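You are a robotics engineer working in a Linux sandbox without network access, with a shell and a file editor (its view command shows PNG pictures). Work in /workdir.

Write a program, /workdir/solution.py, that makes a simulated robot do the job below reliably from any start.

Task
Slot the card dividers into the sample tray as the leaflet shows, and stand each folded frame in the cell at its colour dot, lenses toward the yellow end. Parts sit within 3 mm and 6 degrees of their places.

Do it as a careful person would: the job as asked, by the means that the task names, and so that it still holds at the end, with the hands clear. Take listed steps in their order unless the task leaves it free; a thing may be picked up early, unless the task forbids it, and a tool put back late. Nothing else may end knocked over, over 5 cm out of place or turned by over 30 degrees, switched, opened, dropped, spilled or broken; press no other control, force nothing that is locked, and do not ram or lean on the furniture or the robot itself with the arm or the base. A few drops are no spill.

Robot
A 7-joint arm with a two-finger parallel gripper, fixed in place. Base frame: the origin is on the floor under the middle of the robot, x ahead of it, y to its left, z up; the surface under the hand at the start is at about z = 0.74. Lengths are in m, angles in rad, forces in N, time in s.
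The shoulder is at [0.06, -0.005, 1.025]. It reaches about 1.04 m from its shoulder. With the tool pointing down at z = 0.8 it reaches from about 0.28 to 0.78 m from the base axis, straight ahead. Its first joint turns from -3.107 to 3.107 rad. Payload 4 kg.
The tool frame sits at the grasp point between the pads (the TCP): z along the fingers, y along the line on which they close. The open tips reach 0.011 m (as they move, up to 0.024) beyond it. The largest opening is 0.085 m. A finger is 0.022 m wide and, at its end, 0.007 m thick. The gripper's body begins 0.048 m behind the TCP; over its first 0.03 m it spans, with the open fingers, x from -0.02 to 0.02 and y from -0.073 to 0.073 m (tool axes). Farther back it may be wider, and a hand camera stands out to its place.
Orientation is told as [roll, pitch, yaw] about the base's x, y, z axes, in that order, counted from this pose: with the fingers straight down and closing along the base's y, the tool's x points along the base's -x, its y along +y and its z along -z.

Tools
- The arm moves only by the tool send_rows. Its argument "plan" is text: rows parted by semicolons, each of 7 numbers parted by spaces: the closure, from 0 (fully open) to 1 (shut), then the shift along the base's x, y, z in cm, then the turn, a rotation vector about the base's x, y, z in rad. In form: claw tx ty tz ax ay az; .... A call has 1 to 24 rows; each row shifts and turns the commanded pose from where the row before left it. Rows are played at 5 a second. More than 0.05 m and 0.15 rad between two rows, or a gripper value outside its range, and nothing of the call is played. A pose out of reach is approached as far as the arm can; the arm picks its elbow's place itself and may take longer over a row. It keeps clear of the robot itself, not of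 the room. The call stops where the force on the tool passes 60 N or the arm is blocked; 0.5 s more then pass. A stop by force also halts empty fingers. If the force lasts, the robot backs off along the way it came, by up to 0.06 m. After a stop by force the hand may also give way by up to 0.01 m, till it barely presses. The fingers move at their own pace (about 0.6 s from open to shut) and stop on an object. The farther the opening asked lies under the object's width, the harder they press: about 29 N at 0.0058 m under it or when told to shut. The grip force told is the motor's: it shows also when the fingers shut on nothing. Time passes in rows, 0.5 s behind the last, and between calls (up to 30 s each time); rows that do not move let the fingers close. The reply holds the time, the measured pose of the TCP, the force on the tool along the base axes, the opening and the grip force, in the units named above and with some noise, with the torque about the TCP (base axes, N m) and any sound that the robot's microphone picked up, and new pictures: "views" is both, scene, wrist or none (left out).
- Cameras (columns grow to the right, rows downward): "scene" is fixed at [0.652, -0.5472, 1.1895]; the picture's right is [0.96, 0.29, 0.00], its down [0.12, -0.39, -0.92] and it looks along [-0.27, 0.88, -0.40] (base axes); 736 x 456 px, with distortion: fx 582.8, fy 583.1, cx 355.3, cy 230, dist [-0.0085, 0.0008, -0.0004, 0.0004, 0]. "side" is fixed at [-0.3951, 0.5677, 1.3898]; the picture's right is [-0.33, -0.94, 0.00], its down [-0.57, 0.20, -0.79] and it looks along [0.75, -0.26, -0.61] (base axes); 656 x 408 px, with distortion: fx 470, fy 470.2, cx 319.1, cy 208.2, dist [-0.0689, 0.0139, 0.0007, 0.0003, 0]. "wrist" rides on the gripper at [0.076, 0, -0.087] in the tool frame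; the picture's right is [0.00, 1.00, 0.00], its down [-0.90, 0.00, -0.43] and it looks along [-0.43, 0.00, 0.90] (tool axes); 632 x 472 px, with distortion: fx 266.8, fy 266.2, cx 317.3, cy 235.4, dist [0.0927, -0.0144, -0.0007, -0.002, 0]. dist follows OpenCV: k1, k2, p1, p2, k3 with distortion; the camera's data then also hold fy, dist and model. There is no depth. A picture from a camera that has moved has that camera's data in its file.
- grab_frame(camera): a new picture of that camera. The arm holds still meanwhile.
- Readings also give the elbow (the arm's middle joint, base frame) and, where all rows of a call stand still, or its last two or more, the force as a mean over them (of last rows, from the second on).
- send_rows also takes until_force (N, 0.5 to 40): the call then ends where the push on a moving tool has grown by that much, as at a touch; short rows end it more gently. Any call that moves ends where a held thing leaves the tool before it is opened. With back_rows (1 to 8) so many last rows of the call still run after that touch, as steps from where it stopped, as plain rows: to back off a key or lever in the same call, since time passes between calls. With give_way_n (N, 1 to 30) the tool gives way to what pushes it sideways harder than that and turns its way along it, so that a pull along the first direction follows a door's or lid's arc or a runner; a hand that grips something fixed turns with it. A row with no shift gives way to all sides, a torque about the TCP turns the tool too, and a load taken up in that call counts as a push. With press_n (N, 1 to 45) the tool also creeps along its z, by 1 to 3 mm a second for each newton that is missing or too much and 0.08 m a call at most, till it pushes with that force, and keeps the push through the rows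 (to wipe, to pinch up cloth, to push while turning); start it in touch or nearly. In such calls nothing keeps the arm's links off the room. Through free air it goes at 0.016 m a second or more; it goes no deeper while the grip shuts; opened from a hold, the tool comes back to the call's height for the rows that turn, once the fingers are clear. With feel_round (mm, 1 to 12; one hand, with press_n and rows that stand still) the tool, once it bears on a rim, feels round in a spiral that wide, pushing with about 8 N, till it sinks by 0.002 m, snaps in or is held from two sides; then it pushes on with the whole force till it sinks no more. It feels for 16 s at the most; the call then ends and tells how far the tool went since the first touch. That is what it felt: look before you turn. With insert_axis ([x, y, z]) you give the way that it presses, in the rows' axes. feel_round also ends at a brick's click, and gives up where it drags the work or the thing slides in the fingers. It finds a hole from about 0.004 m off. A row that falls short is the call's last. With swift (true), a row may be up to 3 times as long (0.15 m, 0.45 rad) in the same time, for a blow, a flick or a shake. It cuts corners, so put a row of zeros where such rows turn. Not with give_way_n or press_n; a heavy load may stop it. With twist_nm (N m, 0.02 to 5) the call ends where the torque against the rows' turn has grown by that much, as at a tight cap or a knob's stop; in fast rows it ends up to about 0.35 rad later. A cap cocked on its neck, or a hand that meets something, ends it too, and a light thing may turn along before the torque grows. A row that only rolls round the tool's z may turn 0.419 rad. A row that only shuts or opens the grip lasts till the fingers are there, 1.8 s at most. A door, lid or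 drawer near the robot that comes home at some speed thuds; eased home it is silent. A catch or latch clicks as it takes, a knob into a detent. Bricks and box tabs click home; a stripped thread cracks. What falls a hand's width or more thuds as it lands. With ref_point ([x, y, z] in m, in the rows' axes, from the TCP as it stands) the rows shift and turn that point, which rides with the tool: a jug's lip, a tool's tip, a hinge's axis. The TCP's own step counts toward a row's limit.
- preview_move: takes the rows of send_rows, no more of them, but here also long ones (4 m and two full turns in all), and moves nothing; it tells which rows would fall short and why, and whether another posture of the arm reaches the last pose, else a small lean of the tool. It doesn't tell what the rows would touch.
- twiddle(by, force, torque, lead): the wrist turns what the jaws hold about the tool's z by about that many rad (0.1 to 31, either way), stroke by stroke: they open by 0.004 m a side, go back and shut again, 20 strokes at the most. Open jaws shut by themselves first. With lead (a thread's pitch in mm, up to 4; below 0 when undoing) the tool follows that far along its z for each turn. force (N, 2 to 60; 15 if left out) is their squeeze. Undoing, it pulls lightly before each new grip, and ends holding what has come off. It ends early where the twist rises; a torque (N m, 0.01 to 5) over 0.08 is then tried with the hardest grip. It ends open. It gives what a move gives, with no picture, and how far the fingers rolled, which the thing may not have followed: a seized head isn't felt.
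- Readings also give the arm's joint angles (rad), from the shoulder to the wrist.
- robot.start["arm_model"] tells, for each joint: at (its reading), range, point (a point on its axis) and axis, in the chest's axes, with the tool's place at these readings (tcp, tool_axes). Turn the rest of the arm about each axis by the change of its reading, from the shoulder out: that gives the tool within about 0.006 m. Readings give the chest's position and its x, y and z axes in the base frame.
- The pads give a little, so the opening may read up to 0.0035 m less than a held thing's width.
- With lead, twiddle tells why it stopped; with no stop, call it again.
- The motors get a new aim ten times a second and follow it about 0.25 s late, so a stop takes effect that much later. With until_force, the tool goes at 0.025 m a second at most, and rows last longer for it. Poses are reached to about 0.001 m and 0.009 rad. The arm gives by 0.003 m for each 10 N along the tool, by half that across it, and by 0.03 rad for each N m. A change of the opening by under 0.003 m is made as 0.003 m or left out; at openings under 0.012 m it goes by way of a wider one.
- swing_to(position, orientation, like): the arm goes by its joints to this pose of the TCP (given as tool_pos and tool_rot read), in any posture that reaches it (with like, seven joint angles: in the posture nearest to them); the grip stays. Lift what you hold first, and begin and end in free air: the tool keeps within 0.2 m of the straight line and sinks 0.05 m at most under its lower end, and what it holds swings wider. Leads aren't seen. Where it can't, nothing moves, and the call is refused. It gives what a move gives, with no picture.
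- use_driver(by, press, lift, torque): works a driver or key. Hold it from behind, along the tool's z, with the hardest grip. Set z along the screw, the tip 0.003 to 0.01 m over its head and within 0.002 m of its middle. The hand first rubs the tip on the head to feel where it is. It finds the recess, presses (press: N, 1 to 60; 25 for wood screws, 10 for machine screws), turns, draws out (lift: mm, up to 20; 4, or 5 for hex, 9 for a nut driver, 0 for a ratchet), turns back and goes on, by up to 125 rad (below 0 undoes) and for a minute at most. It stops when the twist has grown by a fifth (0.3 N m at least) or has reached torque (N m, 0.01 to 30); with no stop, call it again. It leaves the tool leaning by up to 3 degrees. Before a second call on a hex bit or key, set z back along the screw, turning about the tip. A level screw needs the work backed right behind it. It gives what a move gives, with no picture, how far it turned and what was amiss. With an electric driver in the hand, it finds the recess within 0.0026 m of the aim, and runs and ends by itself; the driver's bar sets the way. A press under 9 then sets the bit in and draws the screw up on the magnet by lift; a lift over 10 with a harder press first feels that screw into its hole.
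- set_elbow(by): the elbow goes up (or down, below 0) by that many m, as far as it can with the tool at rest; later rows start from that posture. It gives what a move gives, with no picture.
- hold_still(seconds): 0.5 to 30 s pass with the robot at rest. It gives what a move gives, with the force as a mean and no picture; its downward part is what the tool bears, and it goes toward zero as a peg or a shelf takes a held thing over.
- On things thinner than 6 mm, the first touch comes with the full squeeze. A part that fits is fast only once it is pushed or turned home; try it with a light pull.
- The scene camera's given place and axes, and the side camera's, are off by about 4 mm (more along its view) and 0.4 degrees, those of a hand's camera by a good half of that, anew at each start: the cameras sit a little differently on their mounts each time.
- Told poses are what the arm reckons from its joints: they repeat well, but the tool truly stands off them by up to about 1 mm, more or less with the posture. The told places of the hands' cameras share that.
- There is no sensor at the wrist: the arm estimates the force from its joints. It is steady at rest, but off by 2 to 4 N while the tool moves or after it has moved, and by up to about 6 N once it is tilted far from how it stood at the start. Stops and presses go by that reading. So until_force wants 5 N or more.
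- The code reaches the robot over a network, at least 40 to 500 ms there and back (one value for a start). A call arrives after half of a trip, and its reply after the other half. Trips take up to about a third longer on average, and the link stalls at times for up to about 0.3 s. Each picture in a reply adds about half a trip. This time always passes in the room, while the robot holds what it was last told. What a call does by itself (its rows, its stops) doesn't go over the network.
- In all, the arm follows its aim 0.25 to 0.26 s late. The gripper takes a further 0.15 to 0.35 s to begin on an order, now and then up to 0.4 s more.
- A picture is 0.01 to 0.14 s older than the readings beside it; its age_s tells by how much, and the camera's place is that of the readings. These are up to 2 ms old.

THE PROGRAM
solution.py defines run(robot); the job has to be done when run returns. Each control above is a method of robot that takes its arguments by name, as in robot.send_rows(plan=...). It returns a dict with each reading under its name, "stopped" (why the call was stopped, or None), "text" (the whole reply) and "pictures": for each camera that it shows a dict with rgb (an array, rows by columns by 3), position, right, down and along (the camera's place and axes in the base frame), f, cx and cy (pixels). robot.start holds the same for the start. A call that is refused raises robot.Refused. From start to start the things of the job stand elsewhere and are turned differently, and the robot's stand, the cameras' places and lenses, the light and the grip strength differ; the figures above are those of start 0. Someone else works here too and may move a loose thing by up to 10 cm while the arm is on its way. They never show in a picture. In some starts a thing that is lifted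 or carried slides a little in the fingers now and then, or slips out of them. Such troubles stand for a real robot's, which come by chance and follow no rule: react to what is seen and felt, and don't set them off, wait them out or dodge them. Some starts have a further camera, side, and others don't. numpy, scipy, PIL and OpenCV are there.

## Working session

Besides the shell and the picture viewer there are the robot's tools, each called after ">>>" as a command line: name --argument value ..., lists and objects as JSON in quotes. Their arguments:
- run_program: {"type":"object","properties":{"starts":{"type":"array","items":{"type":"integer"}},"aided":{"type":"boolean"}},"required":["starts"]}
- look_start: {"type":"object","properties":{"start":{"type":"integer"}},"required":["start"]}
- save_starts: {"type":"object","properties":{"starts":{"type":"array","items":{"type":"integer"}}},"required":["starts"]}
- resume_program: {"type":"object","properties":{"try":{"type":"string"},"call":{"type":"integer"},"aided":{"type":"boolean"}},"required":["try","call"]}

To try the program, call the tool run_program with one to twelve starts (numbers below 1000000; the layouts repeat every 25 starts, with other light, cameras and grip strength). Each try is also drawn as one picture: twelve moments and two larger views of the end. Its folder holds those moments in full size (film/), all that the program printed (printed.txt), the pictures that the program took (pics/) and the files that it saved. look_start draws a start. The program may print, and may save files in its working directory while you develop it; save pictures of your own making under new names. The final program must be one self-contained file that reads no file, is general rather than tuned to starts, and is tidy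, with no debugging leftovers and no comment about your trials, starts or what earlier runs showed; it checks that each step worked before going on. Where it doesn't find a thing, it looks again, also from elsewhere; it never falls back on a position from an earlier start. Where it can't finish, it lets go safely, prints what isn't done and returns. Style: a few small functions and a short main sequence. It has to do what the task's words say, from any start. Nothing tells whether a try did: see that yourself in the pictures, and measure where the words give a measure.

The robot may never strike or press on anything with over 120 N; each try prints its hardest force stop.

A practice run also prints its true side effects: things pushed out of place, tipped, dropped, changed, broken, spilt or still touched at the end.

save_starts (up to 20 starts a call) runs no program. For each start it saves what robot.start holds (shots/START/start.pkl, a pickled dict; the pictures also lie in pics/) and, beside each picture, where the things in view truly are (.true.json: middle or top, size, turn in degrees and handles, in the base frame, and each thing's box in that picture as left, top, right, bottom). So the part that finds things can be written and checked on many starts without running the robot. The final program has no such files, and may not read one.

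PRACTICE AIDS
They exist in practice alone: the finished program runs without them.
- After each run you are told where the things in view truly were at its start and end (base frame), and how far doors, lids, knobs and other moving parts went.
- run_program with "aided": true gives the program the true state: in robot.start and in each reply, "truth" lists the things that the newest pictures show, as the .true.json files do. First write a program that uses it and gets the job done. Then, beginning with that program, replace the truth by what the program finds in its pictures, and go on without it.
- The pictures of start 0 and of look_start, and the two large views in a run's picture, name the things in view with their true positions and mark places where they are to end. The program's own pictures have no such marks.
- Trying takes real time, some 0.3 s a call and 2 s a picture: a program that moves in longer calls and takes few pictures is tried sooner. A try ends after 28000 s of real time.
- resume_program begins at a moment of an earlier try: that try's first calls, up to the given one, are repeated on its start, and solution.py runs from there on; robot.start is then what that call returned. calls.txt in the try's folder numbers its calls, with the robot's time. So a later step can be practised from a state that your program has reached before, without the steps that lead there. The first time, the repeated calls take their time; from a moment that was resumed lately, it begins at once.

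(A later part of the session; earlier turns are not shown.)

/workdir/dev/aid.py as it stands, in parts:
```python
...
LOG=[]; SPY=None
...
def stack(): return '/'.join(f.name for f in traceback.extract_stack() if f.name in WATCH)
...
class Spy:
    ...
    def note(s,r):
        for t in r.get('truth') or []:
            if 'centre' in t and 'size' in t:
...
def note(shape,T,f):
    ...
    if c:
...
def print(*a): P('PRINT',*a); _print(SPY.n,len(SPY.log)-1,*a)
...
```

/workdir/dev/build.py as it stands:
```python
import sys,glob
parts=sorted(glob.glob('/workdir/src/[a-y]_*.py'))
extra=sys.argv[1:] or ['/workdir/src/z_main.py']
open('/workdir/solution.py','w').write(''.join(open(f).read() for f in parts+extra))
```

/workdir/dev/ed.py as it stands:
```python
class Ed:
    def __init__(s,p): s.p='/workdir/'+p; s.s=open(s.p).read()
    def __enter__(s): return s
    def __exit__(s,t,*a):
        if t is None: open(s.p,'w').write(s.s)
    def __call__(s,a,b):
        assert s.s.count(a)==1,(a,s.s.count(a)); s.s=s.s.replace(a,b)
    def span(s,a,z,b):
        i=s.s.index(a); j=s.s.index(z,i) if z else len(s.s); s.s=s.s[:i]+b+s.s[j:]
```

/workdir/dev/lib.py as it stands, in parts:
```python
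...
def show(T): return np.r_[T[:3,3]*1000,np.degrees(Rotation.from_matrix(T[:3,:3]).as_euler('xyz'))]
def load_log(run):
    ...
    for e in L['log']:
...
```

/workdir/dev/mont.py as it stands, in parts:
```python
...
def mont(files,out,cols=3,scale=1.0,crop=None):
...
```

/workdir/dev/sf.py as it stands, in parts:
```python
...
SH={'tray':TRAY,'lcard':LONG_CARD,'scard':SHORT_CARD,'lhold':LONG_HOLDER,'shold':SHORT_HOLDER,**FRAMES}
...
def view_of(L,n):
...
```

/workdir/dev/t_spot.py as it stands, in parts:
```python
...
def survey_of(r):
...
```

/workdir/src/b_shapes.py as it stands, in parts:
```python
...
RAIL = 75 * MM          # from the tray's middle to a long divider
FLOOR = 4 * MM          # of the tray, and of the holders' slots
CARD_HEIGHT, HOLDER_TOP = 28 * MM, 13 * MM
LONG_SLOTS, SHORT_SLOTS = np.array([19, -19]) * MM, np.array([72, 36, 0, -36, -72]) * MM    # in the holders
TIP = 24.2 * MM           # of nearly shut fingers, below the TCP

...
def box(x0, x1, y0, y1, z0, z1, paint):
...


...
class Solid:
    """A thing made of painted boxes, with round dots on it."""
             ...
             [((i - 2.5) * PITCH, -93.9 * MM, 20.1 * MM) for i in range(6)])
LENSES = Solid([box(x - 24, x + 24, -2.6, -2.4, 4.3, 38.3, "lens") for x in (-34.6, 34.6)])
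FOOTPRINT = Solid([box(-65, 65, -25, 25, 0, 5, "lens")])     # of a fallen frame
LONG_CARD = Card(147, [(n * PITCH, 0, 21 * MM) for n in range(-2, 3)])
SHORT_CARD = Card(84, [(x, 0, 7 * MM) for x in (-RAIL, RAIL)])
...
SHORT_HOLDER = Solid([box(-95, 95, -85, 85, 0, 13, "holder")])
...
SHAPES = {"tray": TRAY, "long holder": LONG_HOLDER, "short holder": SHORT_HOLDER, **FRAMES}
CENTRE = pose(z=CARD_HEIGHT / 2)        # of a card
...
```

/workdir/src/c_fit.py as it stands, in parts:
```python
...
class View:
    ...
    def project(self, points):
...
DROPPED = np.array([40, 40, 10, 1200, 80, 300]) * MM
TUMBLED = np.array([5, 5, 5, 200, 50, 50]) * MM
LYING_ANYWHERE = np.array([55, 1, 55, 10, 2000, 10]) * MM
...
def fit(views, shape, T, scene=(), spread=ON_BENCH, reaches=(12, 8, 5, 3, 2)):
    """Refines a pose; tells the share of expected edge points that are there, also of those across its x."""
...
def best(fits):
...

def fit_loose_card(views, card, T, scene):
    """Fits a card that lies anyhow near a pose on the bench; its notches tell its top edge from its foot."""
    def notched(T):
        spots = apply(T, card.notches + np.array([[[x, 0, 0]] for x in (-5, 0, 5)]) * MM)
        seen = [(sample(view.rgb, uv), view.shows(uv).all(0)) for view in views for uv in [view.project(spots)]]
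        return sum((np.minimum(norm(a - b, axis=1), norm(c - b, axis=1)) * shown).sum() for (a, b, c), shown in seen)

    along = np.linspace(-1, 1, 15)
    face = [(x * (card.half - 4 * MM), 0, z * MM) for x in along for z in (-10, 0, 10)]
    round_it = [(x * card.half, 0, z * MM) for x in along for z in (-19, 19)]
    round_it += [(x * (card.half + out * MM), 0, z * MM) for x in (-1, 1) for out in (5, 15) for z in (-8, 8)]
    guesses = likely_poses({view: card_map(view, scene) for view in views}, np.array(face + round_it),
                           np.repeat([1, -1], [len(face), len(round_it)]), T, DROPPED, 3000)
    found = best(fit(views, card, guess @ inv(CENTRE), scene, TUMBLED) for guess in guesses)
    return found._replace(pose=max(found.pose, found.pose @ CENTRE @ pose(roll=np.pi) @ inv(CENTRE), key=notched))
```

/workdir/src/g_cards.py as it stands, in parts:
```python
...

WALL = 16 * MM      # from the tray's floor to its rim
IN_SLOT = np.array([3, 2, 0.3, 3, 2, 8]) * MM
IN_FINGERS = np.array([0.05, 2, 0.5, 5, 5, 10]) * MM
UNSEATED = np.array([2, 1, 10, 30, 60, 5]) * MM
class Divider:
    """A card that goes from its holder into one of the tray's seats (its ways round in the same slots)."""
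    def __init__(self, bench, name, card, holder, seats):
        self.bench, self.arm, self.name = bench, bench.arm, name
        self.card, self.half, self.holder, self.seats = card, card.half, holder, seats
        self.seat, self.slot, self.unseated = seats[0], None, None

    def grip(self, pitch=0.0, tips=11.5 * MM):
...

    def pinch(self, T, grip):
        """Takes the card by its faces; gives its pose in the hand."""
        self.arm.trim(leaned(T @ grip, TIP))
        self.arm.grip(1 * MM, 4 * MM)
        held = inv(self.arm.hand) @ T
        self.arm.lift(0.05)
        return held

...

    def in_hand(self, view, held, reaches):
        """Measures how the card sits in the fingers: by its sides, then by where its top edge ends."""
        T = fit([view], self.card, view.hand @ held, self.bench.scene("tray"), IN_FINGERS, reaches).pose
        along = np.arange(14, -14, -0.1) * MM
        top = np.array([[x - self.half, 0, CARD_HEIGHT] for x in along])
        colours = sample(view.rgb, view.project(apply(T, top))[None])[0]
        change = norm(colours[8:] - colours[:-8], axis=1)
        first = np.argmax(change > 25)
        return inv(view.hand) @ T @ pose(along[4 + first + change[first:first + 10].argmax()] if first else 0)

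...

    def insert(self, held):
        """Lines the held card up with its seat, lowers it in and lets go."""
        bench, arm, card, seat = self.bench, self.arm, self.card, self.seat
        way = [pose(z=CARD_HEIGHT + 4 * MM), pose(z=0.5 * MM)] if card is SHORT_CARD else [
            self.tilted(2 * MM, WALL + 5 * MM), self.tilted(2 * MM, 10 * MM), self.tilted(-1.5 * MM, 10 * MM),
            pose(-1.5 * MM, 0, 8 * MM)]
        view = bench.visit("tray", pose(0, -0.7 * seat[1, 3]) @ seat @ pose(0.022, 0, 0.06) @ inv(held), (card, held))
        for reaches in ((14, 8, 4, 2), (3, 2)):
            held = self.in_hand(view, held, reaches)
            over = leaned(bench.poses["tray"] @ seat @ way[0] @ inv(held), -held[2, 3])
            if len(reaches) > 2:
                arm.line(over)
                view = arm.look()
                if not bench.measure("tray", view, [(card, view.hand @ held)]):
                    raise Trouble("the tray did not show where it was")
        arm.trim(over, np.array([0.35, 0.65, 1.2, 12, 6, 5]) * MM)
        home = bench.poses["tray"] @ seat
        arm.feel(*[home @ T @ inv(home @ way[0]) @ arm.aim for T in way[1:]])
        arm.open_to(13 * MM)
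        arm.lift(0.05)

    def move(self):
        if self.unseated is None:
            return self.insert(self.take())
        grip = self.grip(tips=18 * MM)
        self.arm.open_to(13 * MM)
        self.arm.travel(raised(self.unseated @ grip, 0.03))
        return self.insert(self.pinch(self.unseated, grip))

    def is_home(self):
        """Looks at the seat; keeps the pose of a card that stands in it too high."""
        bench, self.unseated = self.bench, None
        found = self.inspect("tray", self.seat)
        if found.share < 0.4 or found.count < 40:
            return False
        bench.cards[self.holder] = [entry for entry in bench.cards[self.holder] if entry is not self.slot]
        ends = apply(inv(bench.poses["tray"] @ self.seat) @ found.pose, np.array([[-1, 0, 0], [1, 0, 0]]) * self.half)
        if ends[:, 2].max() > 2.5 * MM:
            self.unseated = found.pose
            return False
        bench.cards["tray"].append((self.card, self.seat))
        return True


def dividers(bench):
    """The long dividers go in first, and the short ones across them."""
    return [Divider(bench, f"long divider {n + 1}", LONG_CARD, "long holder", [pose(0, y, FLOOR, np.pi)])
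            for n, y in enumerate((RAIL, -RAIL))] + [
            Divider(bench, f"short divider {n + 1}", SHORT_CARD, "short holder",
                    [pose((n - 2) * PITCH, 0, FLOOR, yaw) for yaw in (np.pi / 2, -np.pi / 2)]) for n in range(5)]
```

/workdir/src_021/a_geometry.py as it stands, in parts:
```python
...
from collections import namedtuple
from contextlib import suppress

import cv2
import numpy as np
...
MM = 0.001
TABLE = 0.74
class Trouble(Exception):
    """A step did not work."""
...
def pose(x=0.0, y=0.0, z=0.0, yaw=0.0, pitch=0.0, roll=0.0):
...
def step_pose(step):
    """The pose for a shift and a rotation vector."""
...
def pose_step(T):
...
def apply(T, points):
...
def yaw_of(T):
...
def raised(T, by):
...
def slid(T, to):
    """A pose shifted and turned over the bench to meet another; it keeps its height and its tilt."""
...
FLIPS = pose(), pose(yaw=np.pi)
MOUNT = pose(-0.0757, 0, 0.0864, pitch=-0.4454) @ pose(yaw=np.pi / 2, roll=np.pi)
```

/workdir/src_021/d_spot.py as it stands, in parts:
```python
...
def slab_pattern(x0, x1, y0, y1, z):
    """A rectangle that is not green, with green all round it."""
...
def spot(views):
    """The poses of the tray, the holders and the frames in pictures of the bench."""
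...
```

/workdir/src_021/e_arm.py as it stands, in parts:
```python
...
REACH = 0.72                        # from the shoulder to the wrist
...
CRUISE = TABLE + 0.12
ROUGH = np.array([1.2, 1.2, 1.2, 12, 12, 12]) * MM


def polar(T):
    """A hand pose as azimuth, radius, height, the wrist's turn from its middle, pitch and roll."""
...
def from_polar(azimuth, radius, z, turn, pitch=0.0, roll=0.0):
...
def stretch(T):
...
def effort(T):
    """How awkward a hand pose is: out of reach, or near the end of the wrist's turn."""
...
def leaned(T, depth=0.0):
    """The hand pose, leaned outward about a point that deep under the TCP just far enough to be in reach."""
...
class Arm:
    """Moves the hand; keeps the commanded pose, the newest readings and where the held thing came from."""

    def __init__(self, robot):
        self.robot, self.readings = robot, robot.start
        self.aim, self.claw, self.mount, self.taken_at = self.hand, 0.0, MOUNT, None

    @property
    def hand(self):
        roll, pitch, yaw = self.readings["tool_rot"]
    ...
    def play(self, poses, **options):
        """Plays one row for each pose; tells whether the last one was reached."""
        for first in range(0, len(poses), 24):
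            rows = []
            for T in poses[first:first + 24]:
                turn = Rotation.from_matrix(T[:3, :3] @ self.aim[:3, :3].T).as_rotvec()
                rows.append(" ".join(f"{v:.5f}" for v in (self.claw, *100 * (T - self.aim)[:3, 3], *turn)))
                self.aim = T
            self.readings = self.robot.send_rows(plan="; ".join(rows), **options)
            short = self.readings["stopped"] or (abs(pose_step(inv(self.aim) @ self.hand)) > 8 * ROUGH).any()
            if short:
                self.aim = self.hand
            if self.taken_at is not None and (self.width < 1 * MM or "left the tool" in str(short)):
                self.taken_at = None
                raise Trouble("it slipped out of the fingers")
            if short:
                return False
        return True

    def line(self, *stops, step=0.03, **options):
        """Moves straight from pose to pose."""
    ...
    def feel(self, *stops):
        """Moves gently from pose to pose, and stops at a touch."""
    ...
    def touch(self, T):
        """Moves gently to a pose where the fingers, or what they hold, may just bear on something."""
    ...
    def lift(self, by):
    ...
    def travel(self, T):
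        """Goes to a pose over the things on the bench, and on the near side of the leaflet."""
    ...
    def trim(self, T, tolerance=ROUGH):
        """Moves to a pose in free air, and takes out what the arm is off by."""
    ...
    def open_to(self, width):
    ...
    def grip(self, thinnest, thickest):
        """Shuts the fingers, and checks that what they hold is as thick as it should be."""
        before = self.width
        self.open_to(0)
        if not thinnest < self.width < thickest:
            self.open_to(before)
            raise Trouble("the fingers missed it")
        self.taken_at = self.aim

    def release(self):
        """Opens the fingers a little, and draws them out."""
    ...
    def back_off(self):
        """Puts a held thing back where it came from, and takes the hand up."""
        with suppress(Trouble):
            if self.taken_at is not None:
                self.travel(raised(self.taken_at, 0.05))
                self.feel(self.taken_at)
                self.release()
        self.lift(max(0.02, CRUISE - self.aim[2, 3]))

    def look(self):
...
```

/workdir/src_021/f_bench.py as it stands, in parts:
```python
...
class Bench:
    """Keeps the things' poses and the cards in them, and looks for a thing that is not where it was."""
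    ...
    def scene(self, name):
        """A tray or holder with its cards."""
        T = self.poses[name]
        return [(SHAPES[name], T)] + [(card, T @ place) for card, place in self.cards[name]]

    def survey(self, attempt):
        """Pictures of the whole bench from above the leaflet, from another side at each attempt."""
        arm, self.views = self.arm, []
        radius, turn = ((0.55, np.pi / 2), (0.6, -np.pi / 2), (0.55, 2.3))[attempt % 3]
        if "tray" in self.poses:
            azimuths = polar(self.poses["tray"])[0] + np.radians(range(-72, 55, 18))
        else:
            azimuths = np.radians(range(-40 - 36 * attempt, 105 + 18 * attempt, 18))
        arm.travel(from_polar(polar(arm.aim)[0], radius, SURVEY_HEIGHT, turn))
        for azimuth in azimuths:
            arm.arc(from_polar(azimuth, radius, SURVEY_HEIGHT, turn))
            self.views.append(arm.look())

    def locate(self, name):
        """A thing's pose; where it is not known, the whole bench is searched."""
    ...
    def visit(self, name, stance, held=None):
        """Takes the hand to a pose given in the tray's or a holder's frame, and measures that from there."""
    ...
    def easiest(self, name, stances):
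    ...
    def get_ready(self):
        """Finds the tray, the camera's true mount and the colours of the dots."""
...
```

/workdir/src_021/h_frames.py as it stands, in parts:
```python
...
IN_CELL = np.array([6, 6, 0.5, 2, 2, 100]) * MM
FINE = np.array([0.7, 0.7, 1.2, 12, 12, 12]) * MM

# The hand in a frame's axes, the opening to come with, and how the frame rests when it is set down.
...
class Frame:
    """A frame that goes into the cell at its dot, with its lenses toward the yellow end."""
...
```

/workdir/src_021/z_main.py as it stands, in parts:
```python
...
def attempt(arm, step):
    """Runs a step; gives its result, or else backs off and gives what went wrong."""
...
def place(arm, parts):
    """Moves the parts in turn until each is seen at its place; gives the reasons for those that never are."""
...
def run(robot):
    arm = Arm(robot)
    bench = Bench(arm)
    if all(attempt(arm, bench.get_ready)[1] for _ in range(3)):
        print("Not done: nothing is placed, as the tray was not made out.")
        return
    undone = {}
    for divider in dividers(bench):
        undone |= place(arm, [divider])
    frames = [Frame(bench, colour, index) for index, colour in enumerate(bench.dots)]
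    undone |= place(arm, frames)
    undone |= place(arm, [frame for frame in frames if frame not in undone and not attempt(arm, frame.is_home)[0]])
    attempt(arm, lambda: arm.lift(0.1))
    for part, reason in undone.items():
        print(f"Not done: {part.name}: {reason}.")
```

```bash
cd /workdir/dev; PYTHONPATH=. python3 - <<'E'
from ed import Ed
with Ed('src/b_shapes.py') as r:
    r('''def pads(opening):
    """The two finger pads in the hand frame."""
    half = opening / MM / 2
    tip = 11 + np.sqrt(57.5 ** 2 - (half - 5.5) ** 2) - 44
    return''','''def tip_depth(opening):
    """How far the fingertips lie below the TCP."""
    return np.sqrt((57.5 * MM) ** 2 - (opening / 2 - 5.5 * MM) ** 2) - 33 * MM


def pads(opening):
    """The two finger pads in the hand frame."""
    half, tip = opening / MM / 2, tip_depth(opening) / MM
    return''')
    r('''FRAMES = {name''','''TIN = Solid([box(-26, 26, -26, 26, 0, 18, "tin")])
FRAMES = {name''')
    r('"short holder": SHORT_HOLDER, **FRAMES}','"short holder": SHORT_HOLDER, "tin": TIN, **FRAMES}')
    r('''"lens": ((88, 92, 80),) * 2,''','''"tin": ((215, 115, 55), (150, 70, 25)), "lens": ((88, 92, 80),) * 2,''')
with Ed('src/d_spot.py') as r:
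    r('def slab_pattern(x0, x1, y0, y1, z):','def slab_pattern(x0, x1, y0, y1, z, cue="other"):')
    r('return [("other", z * MM, (evenly','return [(cue, z * MM, (evenly')
    r('''slab_pattern(-95, 95, -85, 85, 12)}''','''slab_pattern(-95, 95, -85, 85, 12),
            "tin": slab_pattern(-26, 26, -26, 26, 12, "yellow")}''')
E
cat > t_tin.py <<'E'
from t_spot import *
def one(r):
    cv2.setNumThreads(1)
    views,G=survey_of(r); L=load_log(r); tin=[t for t in L['truth'] if t['name']=='odds tin']; ball=[t for t in L['truth'] if 'ball' in t['name']]
    P=spot(views); t=(tin+ball)[0]
    return r[14:]+' %d '%len(P)+t['name']+(' %s %.0f'%((P['tin'][:3,3]-t['centre'])*1000,(np.degrees(yaw_of(P['tin']))-t['yaw']+45)%90-45) if 'tin' in P else ' MISSING')
if __name__=='__main__':
    R=sorted(sum([glob.glob(f'/workdir/runs/{a}*') for a in sys.argv[1:]],[]))
    for o in Pool(2).imap(one,R): print(o,flush=True)
E
python3 t_tin.py 011 012 020 021 022
```

```text
011_start10 10 odds tin [-1.21 -0.07 -9.  ] 1
011_start11 10 odds tin [-1.12 -1.71 -9.  ] -1
011_start12 10 odds tin [ 3.04 -0.9  -9.  ] 0
011_start13 10 odds tin [ 0.11 -4.97 -9.  ] -0
011_start14 10 odds tin [ 0.07  3.07 -9.  ] -0
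011_start19 10 odds tin [-0.87 -1.67 -9.  ] -0
011_start4 10 odds tin [-1.62  1.88 -9.  ] 2
011_start5 10 odds tin [ 0.03 -5.16 -9.  ] 0
011_start6 10 odds tin [-0.86 -2.42 -9.  ] -0
011_start7 10 odds tin [-2.39 -1.18 -9.  ] -0
011_start8 10 odds tin [-3.26 -1.39 -9.  ] 0
011_start9 10 odds tin [ 2.25 -2.11 -9.  ] 1
012_start15 10 odds tin [-0.91  0.58 -9.  ] 0
012_start16 10 odds tin [ 0.76 -1.25 -9.  ] -0
012_start19 10 odds tin [-1.09 -1.54 -9.  ] 0
012_start21 10 odds tin [-5.5   0.49 -9.  ] 0
020_start17 10 odds tin [-2.42  1.23 -9.  ] 0
020_start18 10 odds tin [-2.28  0.46 -9.  ] 0
020_start22 10 odds tin [-2.96  1.24 -9.  ] -1
020_start23 10 odds tin [-2.92  1.18 -9.  ] 0
020_start24 10 odds tin [-1.03 -0.91 -9.  ] 0
020_start25 10 odds tin [-2.35  1.51 -9.  ] 2
020_start31 9 odds tin [-1.99  0.49 -9.  ] -0
020_start32 10 odds tin [-4.14 -1.22 -9.  ] 1
021_start23 10 odds tin [-2.85  1.21 -9.  ] 0
021_start31 9 odds tin [-1.98  0.26 -9.  ] -1
021_start32 10 odds tin [-4.32 -0.97 -9.  ] 0
021_start43 10 odds tin [-0.12  2.05 -9.  ] 0
022_start1 10 odds tin [-0.02  2.63 -9.  ] 1
022_start2 10 odds tin [-2.12 -0.77 -9.  ] 0
022_start3 10 odds tin [-0.86 -0.01 -9.  ] 0
022_start4 10 odds tin [-1.85  1.59 -9.  ] 2
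```

```bash
cd /workdir; diff -r src_021 src | grep -n "tin\|TIN\|tip_depth" ; ls src dev | head -80
```

```text
5:>     "tin": ((215, 115, 55), (150, 70, 25)), "lens": ((88, 92, 80),) * 2, "finger": ((35, 35, 33),) * 2}
16:> def tip_depth(opening):
25:>     half, tip = opening / MM / 2, tip_depth(opening) / MM
33:> TIN = Solid([box(-26, 26, -26, 26, 0, 18, "tin")])
37:> SHAPES = {"tray": TRAY, "long holder": LONG_HOLDER, "short holder": SHORT_HOLDER, "tin": TIN, **FRAMES}
125:>             "tin": slab_pattern(-26, 26, -26, 26, 12, "yellow")}
dev:
aid.py
ba0.pkl
base.py
build.py
cam.py
cheat.py
ed.py
ev.py
ex1.py
ex2.py
ex3.py
ex4.py
ex5.py
frame_ba.py
gather.py
geo.py
lay.py
lib.py
lm.py
mont.py
sf.py
slips.py
solution_023.py
t_bench.py
t_cal.py
t_clear.py
t_col.py
t_cue.py
t_e.py
t_end.py
t_fr.py
t_full.py
t_h2.py
t_hunt.py
t_lens.py
t_loose.py
t_ly.py
t_lysp.py
t_mount.py
t_pink.py
t_reach.py
t_spot.py
t_spot2.py
t_tin.py
t_tray.py
t_x.py
tl.py
tray_ba.py
tray_ba2.py
x_cdrop.py
x_drop.py
x_low.py
x_right.py

src:
a_geometry.py
b_shapes.py
c_fit.py
d_spot.py
e_arm.py
f_bench.py
g_cards.py
h_frames.py
z_main.py
```

```bash
cd /workdir/dev; python3 - <<'E'
from lib import *
from sf import view_of
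L=load_log('/workdir/runs/021_start23'); tray=L['poses']['tray']
ns=[n for n,e in enumerate(L['log']) if 'insert' in e['tag']][:4]; print(ns,[L['log'][n]['tag'] for n in ns])
G=Solid([box(x,x+8,y-5,y+5,4,20,'wall') for x in (-148,140) for y in (-75,75)],spacing=1*MM)
ims=[]
for n in (ns[0],ns[2]):
    v=view_of(L,n); T=[f for f in L['log'][n]['fits'] if f[0]=='tray'][0][2]
    for y in (-.075,.075):
        c=v.project(apply(T,np.array([.144,y,.012]))).astype(int)
        im=cv2.resize(v.rgb.astype(np.uint8)[:,:,::-1],None,fx=6,fy=6,interpolation=cv2.INTER_CUBIC)
        for q in v.project(apply(T,G.points)): cv2.circle(im,tuple(np.int32((q+.5)*6)),1,(0,255,255),-1)
        ims.append(im[max(0,c[1]*6-200):c[1]*6+200,max(0,c[0]*6-200):c[0]*6+200])
mont(ims,'/workdir/v/m.jpg',4)
E
```

```text
[15, 16, 20, 21] ['insert/visit', 'insert', 'insert/visit', 'insert']
```

View /workdir/v/m.jpg

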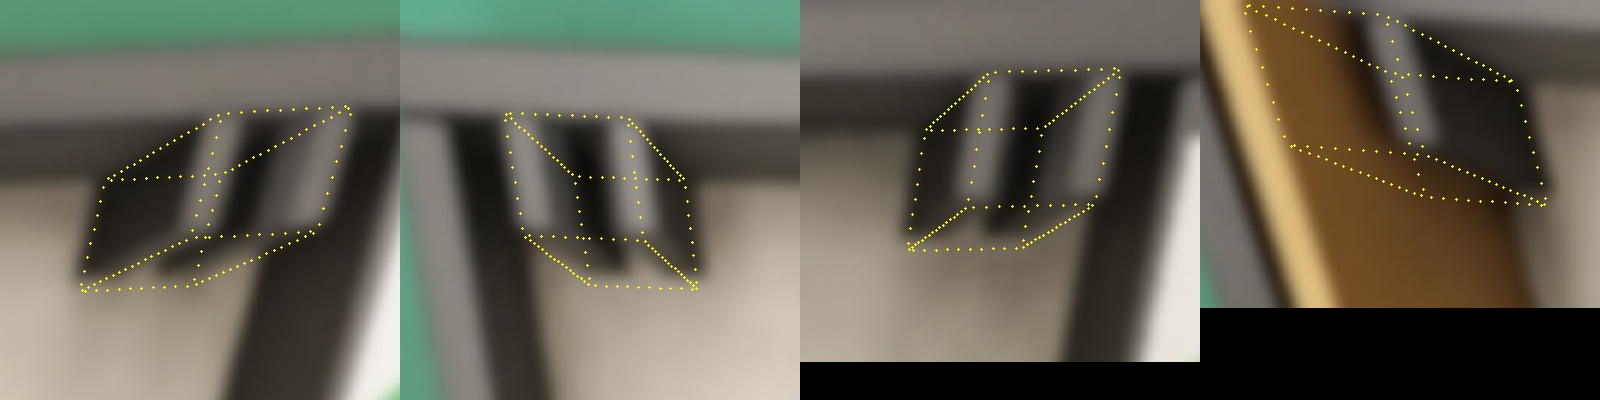

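```bash
cd /workdir/dev; cat > ../src/f_room.py <<'E'


# ---------------------------------------------------------------- room for the fingers and for a sliding card

def clearance(points, scene):
    """How near points come to the bench or to a thing on it."""
    gap = points[:, 2].min() - TABLE
    for shape, T in scene:
        own = apply(inv(T), points)
        gap = min(gap, *(np.maximum(low - own, own - high).max(1).min() for low, high, _ in shape.boxes))
    return gap


def has_room(hand, openings, scene):
    """Whether the fingers and their links, which widen like a wedge, are clear of everything."""
    rows = [(0, 0)] + [(8 + 0.55 * max(0, up - 10), up) for up in range(0, 110, 3)]
    shell = np.array([(x * (11 if up < 35 else 19), out, up) for out, up in rows for x in np.linspace(-1, 1, 9)]) * MM
    return all(clearance(apply(hand, (shell + [0, opening / 2, -tip_depth(opening)]) * [1, side, 1]), scene) > 1.5 * MM
               for opening in openings for side in (1, -1))


def heights(points, scene):
    """The height of the topmost thing at each point."""
    top = np.full(points.shape[:-1], TABLE)
    for shape, T in scene:
        own = apply(inv(T), points)[..., :2]
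        for low, high, _ in shape.boxes:
            top = np.maximum(top, (T[2, 3] + high[2]) * ((own > low[:2]) & (own < high[:2])).all(-1))
    return top


def level(T):
    return pose(*T[:3, 3], yaw_of(T))


def slide(card, stops, scene):
    """The poses of a lying card as it slides from stop to stop and off things, or none where it runs into one."""
    along = np.arange(2 * MM - card.half, card.half - 2 * MM, 1.8 * MM)
    face, slopes = np.stack(np.meshgrid(along, [-12 * MM, 0, 12 * MM], 0), -1), np.linspace(-0.4, 0.4, 161)
    places, poses, underside = [level(stops[0])], [], np.inf
    for T in stops[1:]:
        start, whole = places[-1], pose_step(inv(places[-1]) @ level(T))
        count = int((norm(whole[:2]) + card.half * abs(whole[5])) / (4 * MM)) + 1
        places += [start @ step_pose(whole * (k + 1) / count) for k in range(count)]
    for T, top in zip(places, heights(np.array([apply(T, face) for T in places]), scene).max(1)[..., 0]):
        if (top > underside + 2.5 * MM).any():
            return None
        middles = (top - slopes[:, None] * along).max(1)
        z, slope = middles.min(), slopes[middles.argmin()]
        underside = z + slope * along
        poses.append(pose(*T[:2, 3], z + MM, yaw_of(T), -np.arctan(slope)))
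    return poses
E
cat > ../src/f_stray.py <<'E'


# ---------------------------------------------------------------- a card that has fallen

FLAT = pose(0, CARD_HEIGHT / 2, roll=np.pi / 2)         # a lying card, about its centre
FOOT_UP = CENTRE @ pose(roll=np.pi) @ inv(CENTRE)
SPAN = 30 * MM                                          # of the fingers, as they press or push a card

# The hand in a card's axes, the opening to come with, and how far shutting rolls the card about its foot.
Pinch = namedtuple("Pinch", "pose opening roll cost")
Wall = namedtuple("Wall", "pose height")                # at its foot, with y pointing into it


def pinches(card):
    """Ways to take a card by its faces, reaching over its top edge."""
    for x, roll, depth, lean in product(np.linspace(-1, 1, 15) * (card.half - 2 * MM), np.radians(range(-50, 51, 5)),
                                        (12 * MM, 8 * MM, 4 * MM), (0, -1, 1)):
        opening, pitch = max(13 * MM, 2 * CARD_HEIGHT * abs(np.sin(roll)) + 8 * MM), lean * 0.04 / (card.half + abs(x))
        hand = pose(x, roll=roll) @ pose(z=CARD_HEIGHT * np.cos(roll) - depth, pitch=pitch) @ pose(z=tip_depth(opening))
        yield Pinch(hand, opening, roll, 2 * abs(roll) - 100 * depth + 0.4 * abs(lean) + 0.5 * abs(x) / card.half)


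class Stray:
    """Picks up a fallen card. It is only ever taken by its faces, so it may have to be slid or stood up first."""

    def __init__(self, bench, card, near):
        self.bench, self.arm, self.card, self.near = bench, bench.arm, card, near
        self.pinches, self.views, self.scene = list(pinches(card)), [], []

    def find(self):
        """Looks at the place from three sides; where no card shows there, from higher up and farther round."""
        self.scene, high = self.bench.obstacles(), False
        for _ in range(4):
            guess, self.views = pose(*(self.near @ CENTRE)[:2, 3], TABLE + 0.015, yaw_of(self.near)), []
            azimuth, radius = polar(guess)[:2]
            for turn in np.array([1.7, 0, -1.7]) * (1 if polar(self.arm.aim)[3] > 0 else -1):
                self.arm.travel(from_polar(azimuth + 0.1 * turn * high, min(radius, 0.62), TABLE + 0.17 + 0.15 * high, turn))
                self.views.append(self.arm.look())
            found = fit_loose_card(self.views, self.card, guess, self.scene, FAR_FLUNG if high else DROPPED)
            there = found.share > 0.55 and found.count > 100
            self.near = found.pose if there else self.near
            if there and not high:
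                return self.near
            high = not there
        raise Trouble("the fallen card was not found")

    def best_pinch(self, T):
        """The best pinch that has room, with the card's pose for it and whether that has the foot for its top."""
        options = [(pinch.cost + effort(P @ pinch.pose) + 2 * by_foot, P, pinch, by_foot)
                   for by_foot in (False, True) for P in (T @ (FOOT_UP if by_foot else pose()) @ flip for flip in FLIPS)
                   for pinch in self.pinches if P[2] @ pinch.pose[:, 2] > 0.5 and stretch(P @ pinch.pose) < REACH]
        for _, P, pinch, by_foot in sorted(options, key=lambda option: option[0]):
            if has_room(P @ pinch.pose, (pinch.opening, pinch.opening / 2, 2 * MM), self.scene):
                return P, pinch, by_foot
        return None

    def take(self, T, pinch):
        """Comes in along the fingers after a close look, and shuts them; gives the card's pose in the hand."""
        arm, back = self.arm, pose(z=0.03)
        arm.open_to(pinch.opening)
        arm.travel(T @ pinch.pose @ back)
        found = fit([*self.views, arm.look()], self.card, T, self.scene, TUMBLED, (5, 3, 2))
        arm.trim(found.pose @ pinch.pose @ back, FINE)
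        arm.touch(arm.aim @ inv(back))
        arm.grip(1 * MM, 5 * MM)
        return inv(arm.hand) @ found.pose @ pose(roll=pinch.roll)

    def walls(self, flat):
        """Places at the sides of the tray and the holders, and inside the tray at its guides."""
        for name, yaw in product(self.bench.cards, np.arange(4) * np.pi / 2):
            T, own = self.bench.locate(name) @ pose(yaw=yaw), apply(pose(yaw=-yaw), SHAPES[name].points)
            (left, front, _), (right, _, top) = own.min(0), own.max(0)
            for x in [*np.linspace(left + 0.025, right - 0.025, 7), np.clip((inv(T) @ flat)[0, 3], left + 0.025, right - 0.025)]:
                yield Wall(T @ pose(x, front), top)
        for flip in FLIPS:
            yield Wall(self.bench.poses["tray"] @ flip @ pose(0, RAIL - 5 * MM, FLOOR), WALL)

    def pusher(self, wall, out, up):
        """The hand that pushes toward a wall with the sides of its fingers, their tips that far out and up."""
        hands = [wall.pose @ pose(0, -out - 11 * MM, up + tip_depth(SPAN), yaw) for yaw in (np.pi / 2, -np.pi / 2)]
        return min(hands, key=lambda hand: abs(polar(wall.pose @ pose(yaw=yaw_of(inv(wall.pose) @ hand)))[3]))

    def suits(self, wall):
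        """Whether there is room to stand the card up at a wall, and to take it there."""
        hands = [self.pusher(wall, CARD_HEIGHT + 5 * MM, 2 * MM), self.pusher(wall, -7 * MM, 26 * MM)]
        leaning = wall.pose @ pose(0, -0.47 * wall.height - MM, roll=np.radians(-25))
        return all(effort(hand) < 1 and has_room(hand, [SPAN], self.scene) for hand in hands) and self.best_pinch(leaning)

    def shift(self, T):
        """Slides the card to where it overhangs enough, or to a wall; there it is stood up."""
        flat, suits = (T if T[2, 1] > 0 else T @ FLIPS[1]) @ inv(FLAT), {}
        ways = [(abs(x), [flat, level(flat) @ pose(x)], None) for x in np.arange(-0.1, 0.11, 0.02)]
        for wall, turn, x in product(self.walls(flat), (0, np.pi), (0, -0.04, 0.04, -0.08, 0.08, -0.16, 0.16)):
            via, goal = level(flat) @ pose(x), wall.pose @ pose(0, -CARD_HEIGHT / 2 - 1.5 * MM, yaw=turn)
            rest = pose_step(inv(via) @ goal)
            ways.append((0.1 + 0.05 * turn + 1.2 * abs(x) + norm(rest[:2]) + self.card.half * abs(rest[5]),
                         [flat, via, goal], wall))
        for _, stops, wall in sorted(ways, key=lambda way: way[0])[:400]:
            path = slide(self.card, stops, self.scene)
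            if path and wall is None and len(path) > 3 and self.best_pinch(path[-1] @ FLAT):
                return self.drag(path)
            if path and wall and abs(path[-1][2, 3] - wall.pose[2, 3]) < 2 * MM:
                if id(wall) not in suits:
                    suits[id(wall)] = self.suits(wall)
                if suits[id(wall)]:
                    return self.drag(path) if len(path) > 4 else self.stand_up(wall)
        raise Trouble("the fallen card lies out of the fingers' reach")

    def drag(self, path):
        """Presses the fingertips on the card's face and takes it along."""
        arm, tip = self.arm, tip_depth(SPAN)
        hands = min(([leaned(T @ pose(z=MM + tip, yaw=yaw), tip) for T in path] for yaw in (np.pi / 2, -np.pi / 2)),
                    key=lambda hands: max(map(effort, hands)))
        arm.open_to(SPAN)
        arm.travel(raised(hands[0], 0.025))
        arm.trim(raised(hands[0], 0.025))
        arm.feel(raised(arm.aim, -0.03))
        arm.play([pose(*(arm.aim - hands[0])[:3, 3]) @ hand for hand in hands[::-2][::-1]], press_n=7)
        arm.aim, self.near = arm.hand, path[-1] @ FLAT
        arm.lift(0.03)

    def stand_up(self, wall):
        """Pushes the lying card to the wall, and lifts its near edge on an arc till it leans there."""
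        arm, start = self.arm, self.pusher(wall, CARD_HEIGHT + 5 * MM, 0)
        arm.open_to(SPAN)
        arm.travel(raised(start, 0.04))
        arm.trim(raised(start, 0.04), FINE)
        arm.feel(raised(arm.aim, -0.044))
        off = pose(*(arm.aim - start)[:3, 3])
        arc = [(CARD_HEIGHT * np.cos(t) - 1.5 * MM - 2 * MM * t, CARD_HEIGHT * np.sin(t)) for t in np.radians(range(0, 51, 10))]
        arm.line(*[off @ self.pusher(wall, out, up + 0.3 * MM) for out, up in [*arc, (4 * MM, 26 * MM), (-7 * MM, 26 * MM)]],
                 step=3 * MM)
        arm.lift(0.03)
E
PYTHONPATH=. python3 - <<'E'
from ed import Ed
with Ed('src/a_geometry.py') as r:
    r('from contextlib import suppress\n','from contextlib import suppress\nfrom itertools import product\n')
with Ed('src/b_shapes.py') as r:
    r('TIP = 24.2 * MM           # of nearly shut','WALL = 16 * MM          # from the tray\'s floor to its rim\nTIP = 24.2 * MM         # of nearly shut')
    r('''LENSES = Solid''','''GUIDES = Solid([box(x, x + 8, y - 5, y + 5, 4, 20, "wall") for x in (-148, 140) for y in (-75, 75)])    # in the tray
LENSES = Solid''')
    r('''LONG_CARD = Card''','''BULK = Solid([box(-68, 68, -8, 20, 0, 43, "lens")])          # of a frame
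LONG_CARD = Card''')
with Ed('src/c_fit.py') as r:
    r('''TUMBLED =''','''FAR_FLUNG = np.array([110, 110, 10, 1200, 80, 900]) * MM
TUMBLED =''')
    r('def fit_loose_card(views, card, T, scene):','def fit_loose_card(views, card, T, scene, spread):')
    r('T, DROPPED, 3000)','T, spread, 3000)')
    r('''    found = best(fit(views, card, guess @ inv(CENTRE), scene, TUMBLED) for guess in guesses)
''','''    found = max((fit(views, card, guess @ inv(CENTRE), scene, TUMBLED) for guess in guesses),
                key=lambda found: found.share * min(found.count, 300))
''')
with Ed('src/e_arm.py') as r:
    r('''ROUGH = np.array([1.2, 1.2, 1.2, 12, 12, 12]) * MM
''','''ROUGH = np.array([1.2, 1.2, 1.2, 12, 12, 12]) * MM
FINE = np.array([0.7, 0.7, 1.2, 12, 12, 12]) * MM
''')
    r('keeps the commanded pose, the newest readings and where the held thing came from.','keeps the commanded pose, the newest readings, and where it took and last held a thing.')
    r('''        self.aim, self.claw, self.mount, self.taken_at = self.hand, 0.0, MOUNT, None
''','''        self.aim, self.claw, self.mount = self.hand, 0.0, MOUNT
        self.taken_at = self.held_at = None
''')
    r('''            if self.taken_at is not None and (self.width < 1 * MM or "left the tool" in str(short)):
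                self.taken_at = None
                raise Trouble("it slipped out of the fingers")
''','''            if self.taken_at is not None:
                self.held_at = self.hand
                if self.width < 1 * MM or "left the tool" in str(short):
                    self.taken_at = None
                    raise Trouble("it slipped out of the fingers")
''')
    r('''        self.taken_at = self.aim
''','''        self.taken_at = self.held_at = self.aim
''')
with Ed('src/h_frames.py') as r:
    r('FINE = np.array([0.7, 0.7, 1.2, 12, 12, 12]) * MM\n','')
with Ed('src/f_bench.py') as r:
    r('''    def survey(self''','''    def obstacles(self):
        """All that is known to stand on the bench."""
        return [(GUIDES, self.locate("tray"))] + [part for name in self.cards for part in self.scene(name)] + [
            (BULK if name in FRAMES else SHAPES[name], T) for name, T in self.poses.items() if name not in self.cards]

    def survey(self''')
    r('''        T = self.poses[name]
        return [(SHAPES[name], T)] +''','''        T = self.locate(name)
        return [(SHAPES[name], T)] +''')
with Ed('src/g_cards.py') as r:
    r('WALL = 16 * MM      # from the tray\'s floor to its rim\n','')
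    r('''        self.seat, self.slot, self.unseated = seats[0], None, None
''','''        self.seat, self.held, self.stray = seats[0], None, None
''')
    r.span('    def pinch(self, T, grip):','    def in_hand(','''    def choose(self, places):
        """The easiest of the places to take the card at, with a grip that also suits a seat."""
        tray = self.bench.locate("tray")
        options = product(places, np.radians(range(0, 26, 2)), self.seats)
        T, pitch, self.seat = min(options, key=lambda o: effort(raised(o[0] @ self.grip(o[1]), 0.02))
                                  + effort(tray @ o[2] @ self.grip(o[1])) + 3 * o[1])
        return T, self.grip(pitch)

    def pinch(self, T, grip):
        """Takes the standing card by its faces."""
        self.arm.trim(leaned(T @ grip, TIP))
        self.arm.grip(1 * MM, 4 * MM)
        self.held = inv(self.arm.hand) @ T

    def take(self):
        """Takes the next card from the holder."""
        bench, arm, left = self.bench, self.arm, self.bench.cards[self.holder]
        holder = bench.locate(self.holder)
        T, grip = self.choose([holder @ left[0][1] @ flip for flip in FLIPS])
        arm.open_to(20 * MM)
        bench.visit(self.holder, raised(inv(holder) @ T @ grip, 0.07))
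        T = bench.poses[self.holder] @ inv(holder) @ T
        arm.trim(leaned(raised(T @ grip, 0.025)))
        found = fit([arm.look()], self.card, T, bench.scene(self.holder)[:1], IN_SLOT, (5, 3, 2))
        if found.share > 0.5:
            self.pinch(slid(T, found.pose), grip)
        else:
            self.stray = Stray(bench, self.card, T)
        left.pop(0)

    def recover(self):
        """Gets the fallen card back into the fingers, top edge up."""
        for _ in range(8):
            T = self.stray.find()
            way = self.stray.best_pinch(T)
            if way is None:
                self.stray.shift(T)
                continue
            self.held = self.stray.take(*way[:2])
            self.arm.lift(0.06)
            if not way[2]:
                return self.regrip()
            self.turn_over()
        raise Trouble("the fallen card could not be picked up")

    def turn_over(self):
        """Lays a card that is held by its foot across the tray, where its top edge can be reached."""
        arm, tray = self.arm, self.bench.locate("tray")
        places = [tray @ pose(self.seat[0, 3] + 15 * MM, 0, 0.05, side * np.pi / 2, roll=-side * np.pi / 4) for side in (1, -1)]
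        T = min(places, key=lambda T: effort(T @ inv(self.held)) + stretch(T @ inv(self.held)))
        arm.travel(T @ inv(self.held))
        arm.feel(raised(arm.aim, -0.033))
        arm.release()
        self.stray.near, self.held = T, None

    def regrip(self):
        """Stands the held card on the long holder, and moves the loosened fingers along it to the usual grip."""
        bench, arm = self.bench, self.arm
        holder = bench.locate("long holder")
        T, grip = self.choose([holder @ pose(z=HOLDER_TOP) @ flip for flip in FLIPS])
        bench.visit("long holder", raised(inv(holder) @ T @ inv(self.held), 0.05), (self.card, self.held))
        T = bench.poses["long holder"] @ inv(holder) @ T
        arm.trim(raised(T @ inv(self.held), 0.025))
        arm.feel(raised(arm.aim, -0.035))
        arm.open_to(13 * MM)
        arm.line(T @ grip, step=0.01)
        self.pinch(T, grip)

''')
    r('''    def insert(self, held):
        """Lines the held card up with its seat, lowers it in and lets go."""
        bench, arm, card, seat = self.bench, self.arm, self.card, self.seat
''','''    def insert(self):
        """Lines the held card up with its seat, lowers it in and lets go."""
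        bench, arm, card, seat, held = self.bench, self.arm, self.card, self.seat, self.held
''')
    r.span('    def move(self):','def dividers(bench)','''    def move(self):
        if self.held is not None:
            self.stray, self.held = Stray(self.bench, self.card, self.arm.held_at @ self.held), None
        if self.stray is None:
            self.take()
        if self.stray is not None:
            self.recover()
        self.arm.lift(0.05)
        self.insert()

    def is_home(self):
        """Looks at the seat from its side, for a card with both ends down."""
        bench, seat = self.bench, self.seat
        view = bench.visit("tray", bench.easiest("tray", [seat @ pose(z=0.1, yaw=yaw) for yaw in (np.pi / 2, -np.pi / 2)]))
        home = bench.poses["tray"] @ seat
        guesses = [pose(z=(a + b) / 2, pitch=(a - b) / 2 / self.half) for a in (0, 15 * MM) for b in (0, 15 * MM)]
        found = best(fit([view], self.card, home @ guess, bench.scene("tray"), UNSEATED, (6, 4, 2)) for guess in guesses)
        ends = apply(inv(home) @ found.pose, np.array([[-1, 0, 0], [1, 0, 0]]) * self.half)
        if found.share < 0.4 or found.count < 40 or ends[:, 2].max() > 2.5 * MM:
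            return False
        bench.cards["tray"].append((self.card, seat))
        return True


''')
with Ed('src/z_main.py') as r:
    r.span('    undone = {}\n    for divider','    attempt(arm, lambda: arm.lift','''    frames = [Frame(bench, colour, index) for index, colour in enumerate(bench.dots)]
    undone = {}
    for parts in [[divider] for divider in dividers(bench)] + [frames]:
        undone |= dict.fromkeys(parts, "it has to wait for a divider") if undone else place(arm, parts)
    if not undone:
        undone = place(arm, [frame for frame in frames if not attempt(arm, frame.is_home)[0]])
''')
E
cat > t_plan.py <<'E'
from lib import *
from sf import view_of,SH
import time
for run in sorted(glob.glob('/workdir/runs/022*')):
    L=load_log(run)
    for n,e in enumerate(L['log']):
        if 'drop' not in e: continue
        long_,T,sc=e['drop']; card=LONG_CARD if long_ else SHORT_CARD
        b=Bench(None); b.poses=L['poses']; b.cards={k:[] for k in b.cards}
        scene=b.obstacles()+[(SH[k],P) for k,P in sc if 'card' in k]
        views=[view_of(L,k) for k in (n-2,n-1,n)]
        f=fit_loose_card(views,card,T,scene,DROPPED); t0=time.time()
        s=Stray(b,card,f.pose); s.scene=scene; w=s.best_pinch(f.pose)
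        out='%s %d %.2f %s '%(run[-6:],n,f.share,show(inv(b.poses['tray'])@f.pose@CENTRE).round())
        if w: out+='PINCH x %.0f roll %.0f open %.0f cost %.2f foot %s hand %s'%(w[1].pose[0,3]/MM,np.degrees(w[1].roll),w[1].opening/MM,w[1].cost,w[2],polar(w[0]@w[1].pose))
        else:
            s.drag=lambda p:'DRAG %d to %s'%(len(p),show(inv(p[0])@p[-1]).round()); s.stand_up=lambda w:'STAND'
            try: out+=s.shift(f.pose)
            except Trouble as t: out+=str(t)
        print(out,'t %.1f'%(time.time()-t0),flush=True)
E
python3 t_plan.py
```

```text
start1 27 0.99 [-186.  -60.    2.  -93.    1.  -75.] DRAG 35 to [ -7.  42.   0.   0.   0. -58.] t 22.8
start1 32 0.97 [-345.  -78.   15.  -89.   -0.  -43.] DRAG 7 to [-20.   0.   0.   0.   0.   0.] t 2.1
start1 37 0.95 [ 14. -22.  24. -88. -13. -91.] PINCH x 0 roll 30 open 36 cost -0.15 foot False hand [ 0.66  0.57  0.78 -0.12 -0.22 -1.01] t 0.2
start1 42 0.54 [ 11. -28.  31. -96.  -8. -82.] PINCH x 0 roll 40 open 44 cost 0.20 foot False hand [ 0.68  0.56  0.79  0.02 -0.13 -0.98] t 0.2
start1 47 0.61 [  13.  -28.   31. -102.   -6.  -84.] PINCH x 0 roll 45 open 48 cost 0.37 foot False hand [ 0.67  0.56  0.79 -0.02 -0.11 -1.  ] t 0.2
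start2 27 0.84 [-125.  -24.   24.  -95.  -12.  -92.] PINCH x 12 roll 40 open 44 cost 0.27 foot False hand [ 0.83  0.6   0.79 -0.05 -0.21 -0.96] t 0.2
start2 32 0.80 [-125.  -24.   23.  -82.  -10.  -92.] PINCH x 0 roll 25 open 32 cost -0.33 foot False hand [ 0.83  0.61  0.78 -0.03 -0.18 -0.99] t 0.2
start2 37 0.99 [-198.  -24.    2.  -93.   -0.  -95.] STAND t 21.3
start2 42 0.63 [-106.  -14.   24.  -93.  -13.  -93.] PINCH x 12 roll 35 open 40 cost 0.09 foot False hand [ 0.8   0.61  0.78 -0.03 -0.22 -1.01] t 0.2
start2 47 0.97 [-198.  -23.    3.  -90.   -0.  -95.] STAND t 19.9
start3 17 0.97 [  -2. -148.   10.   98.    3. -177.] DRAG 12 to [-40.   0.  -0.   0.   1.  -0.] t 10.3
start3 22 0.94 [ -23.    4.   16.   85.   -3. -179.] PINCH x -104 roll -45 open 48 cost 1.12 foot True hand [0.92 0.61 0.78 1.2  0.05 0.87] t 0.7
start4 27 0.80 [-112.  -30.   24.  -93.  -13.  -88.] PINCH x 12 roll 35 open 40 cost 0.09 foot False hand [ 0.99  0.49  0.78 -0.18 -0.22 -1.02] t 0.3
start4 32 0.97 [-226.  -81.   10.  -94.    5.  -63.] DRAG 12 to [40. -0. -1.  0.  6. -0.] t 12.6
start4 37 0.80 [ 11. -22.  23. -89. -12. -90.] PINCH x 12 roll 30 open 36 cost -0.08 foot False hand [ 0.73  0.48  0.78  0.04 -0.21 -1.02] t 0.3
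start4 43 0.73 [-58. -25.  23. -95. -11. -80.] PINCH x 12 roll 40 open 44 cost 0.27 foot False hand [ 0.88  0.48  0.78  0.05 -0.2  -0.96] t 0.3
start4 48 0.82 [-160.  -42.   24.  -72.  -12.  -72.] PINCH x 82 roll 20 open 27 cost -0.01 foot False hand [ 1.08  0.42  0.8   0.01 -0.2  -0.91] t 0.3
```

```bash
cd /workdir/dev; PYTHONPATH=. python3 - <<'E'
from ed import Ed
with Ed('src/f_room.py') as r:
    r('''    rows = [(0, 0)] + [(8 + 0.55 * max(0, up - 10), up) for up in range(0, 110, 3)]
    shell = np.array([(x * (11 if up < 35 else 19), out, up) for out, up in rows for x in np.linspace(-1, 1, 9)]) * MM
    return all(clearance(apply(hand, (shell +''','''    return all(clearance(apply(hand, (WEDGE +''')
    r('''def clearance(''','''# The tip and the back of a finger, with its links and the gripper's body behind it.
WEDGE = MM * np.array([(x * wide, out, up) for x in np.linspace(-1, 1, 9) for wide, out, up in [(11, 0, 0)] + [
    (11 if up < 35 else 19 if up < 90 else 45, np.clip(2.5 + 0.55 * up, 8, 54), up) for up in range(0, 150, 3)]])


def clearance(''')
    r('Whether the fingers and their links, which widen like a wedge, are clear of everything.','Whether the hand is clear of everything at each of the openings.')
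with Ed('src/f_stray.py') as r:
    r('> 0.5 and stretch','> 0.55 and stretch')
with Ed('dev/aid.py') as r:
    r("release shift'","release shift recover find drag stand_up regrip turn_over'")
    r("or tag.endswith('touch')","or tag.endswith('touch') or 'drag' in tag or 'stand_up' in tag or tag.endswith('feel')")
    r("""e='true %.1f %.1f %.1f yaw %.1f tilt %d'%(*d[:3],(d[5]+90)%180-90,t['tilt'])""","""e='true %.1f %.1f %.1f yaw %.1f tilt %d'%(*d[:3],(d[5]+90)%180-90,t['tilt'])
        if 'card' in nm:
            C=f.pose@CENTRE; t=min(c,key=lambda t:norm(t['centre']-C[:3,3])); e='true %s yaw %.1f tilt %.0f/%d'%(apply(inv(C),np.array(t['centre']))/MM,(t['yaw']-np.degrees(yaw_of(C))+90)%180-90,np.degrees(np.arccos(min(1,C[2,2]))),t['tilt'])""")
    r("""_print=print
""","""_flc=fit_loose_card
def fit_loose_card(views,card,T,*a):
    QUIET[0]=1; f=_flc(views,card,T,*a); QUIET[0]=0; note(card,T@inv(CENTRE),f)
    print('FOUND %.2f %d'%(f.share,f.count),show(inv(BENCH_.poses['tray'])@f.pose@CENTRE).round().astype(int),LOG[-1].split('true')[-1]); return f
def _log(cls,name,what):
    f=getattr(cls,name)
    def g(self,*a): print(name.upper(),what(self,*a)); return f(self,*a)
    setattr(cls,name,g)
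_log(Stray,'take',lambda s,T,p:'x %.0f roll %.0f open %.0f cost %.2f'%(p.pose[0,3]/MM,np.degrees(p.roll),p.opening/MM,p.cost)+str(polar(T@p.pose)))
_log(Stray,'drag',lambda s,p:(len(p),show(inv(BENCH_.poses['tray'])@p[-1]).round().astype(int).tolist()))
_log(Stray,'stand_up',lambda s,w:(show(inv(BENCH_.poses['tray'])@w.pose).round().astype(int).tolist(),round(w.height/MM)))
_log(Divider,'turn_over',lambda s:'')
_print=print
""")
    r("if SPY.n>32 or len(r)<9","if SPY.n>32 or len(r)<10")
    r("r=ih(self); P('HOME',self.name,r); return r","r=ih(self); (print if getattr(self,'stray',None) and r else P)('HOME',self.name,r); return r")
E
cat > x_cdrop.py <<'E'

# lets each card go once on its way (practice only)
_insert = Divider.insert; DROPPED_ = set(); SEED = 0; CHANCE = 1.0
def insert(d):
    arm, bench = d.arm, d.bench
    lots = np.random.default_rng(int(abs(bench.poses['tray'][0,3])*1e3) + 1000 * len(DROPPED_) + 77777 * SEED)
    if d.name in DROPPED_: return _insert(d)
    DROPPED_.add(d.name)
    if lots.random() > CHANCE: return _insert(d)
    way = []; arm.play = lambda poses, **k: way.extend(poses) or True
    arm.travel(bench.poses['tray'] @ pose(0, -0.7 * d.seat[1, 3]) @ d.seat @ pose(0.022, 0, 0.06) @ inv(d.held)); del arm.play
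    k = lots.integers(1, len(way) + 1); arm.play(way[:max(0, k - 8)]); way = (way + way[-1:] * 3)[max(0, k - 8):k + 2]; rows = []
    for n, T in enumerate(way):
        turn = Rotation.from_matrix(T[:3, :3] @ arm.aim[:3, :3].T).as_rotvec()
        rows.append(" ".join(f"{v:.5f}" for v in (1 if n < len(way) - 4 else .93, *100 * (T - arm.aim)[:3, 3], *turn))); arm.aim = T
    arm.readings = arm.robot.send_rows(plan="; ".join(rows)); arm.aim = arm.held_at = arm.hand; arm.taken_at = None; arm.claw = .93
    raise Trouble("DROP " + d.name)
Divider.insert = insert
def _run(robot):
    arm = Arm(robot); bench = Bench(arm); bench.get_ready()
    for d in dividers(bench):
        undone = place(arm, [d])
        if undone: print('UNDONE', d.name, undone[d]); break
E
cd ..; python3 dev/build.py src/z_main.py dev/aid.py dev/x_cdrop.py; python3 -c "import solution"
```

```text
(no output)
```

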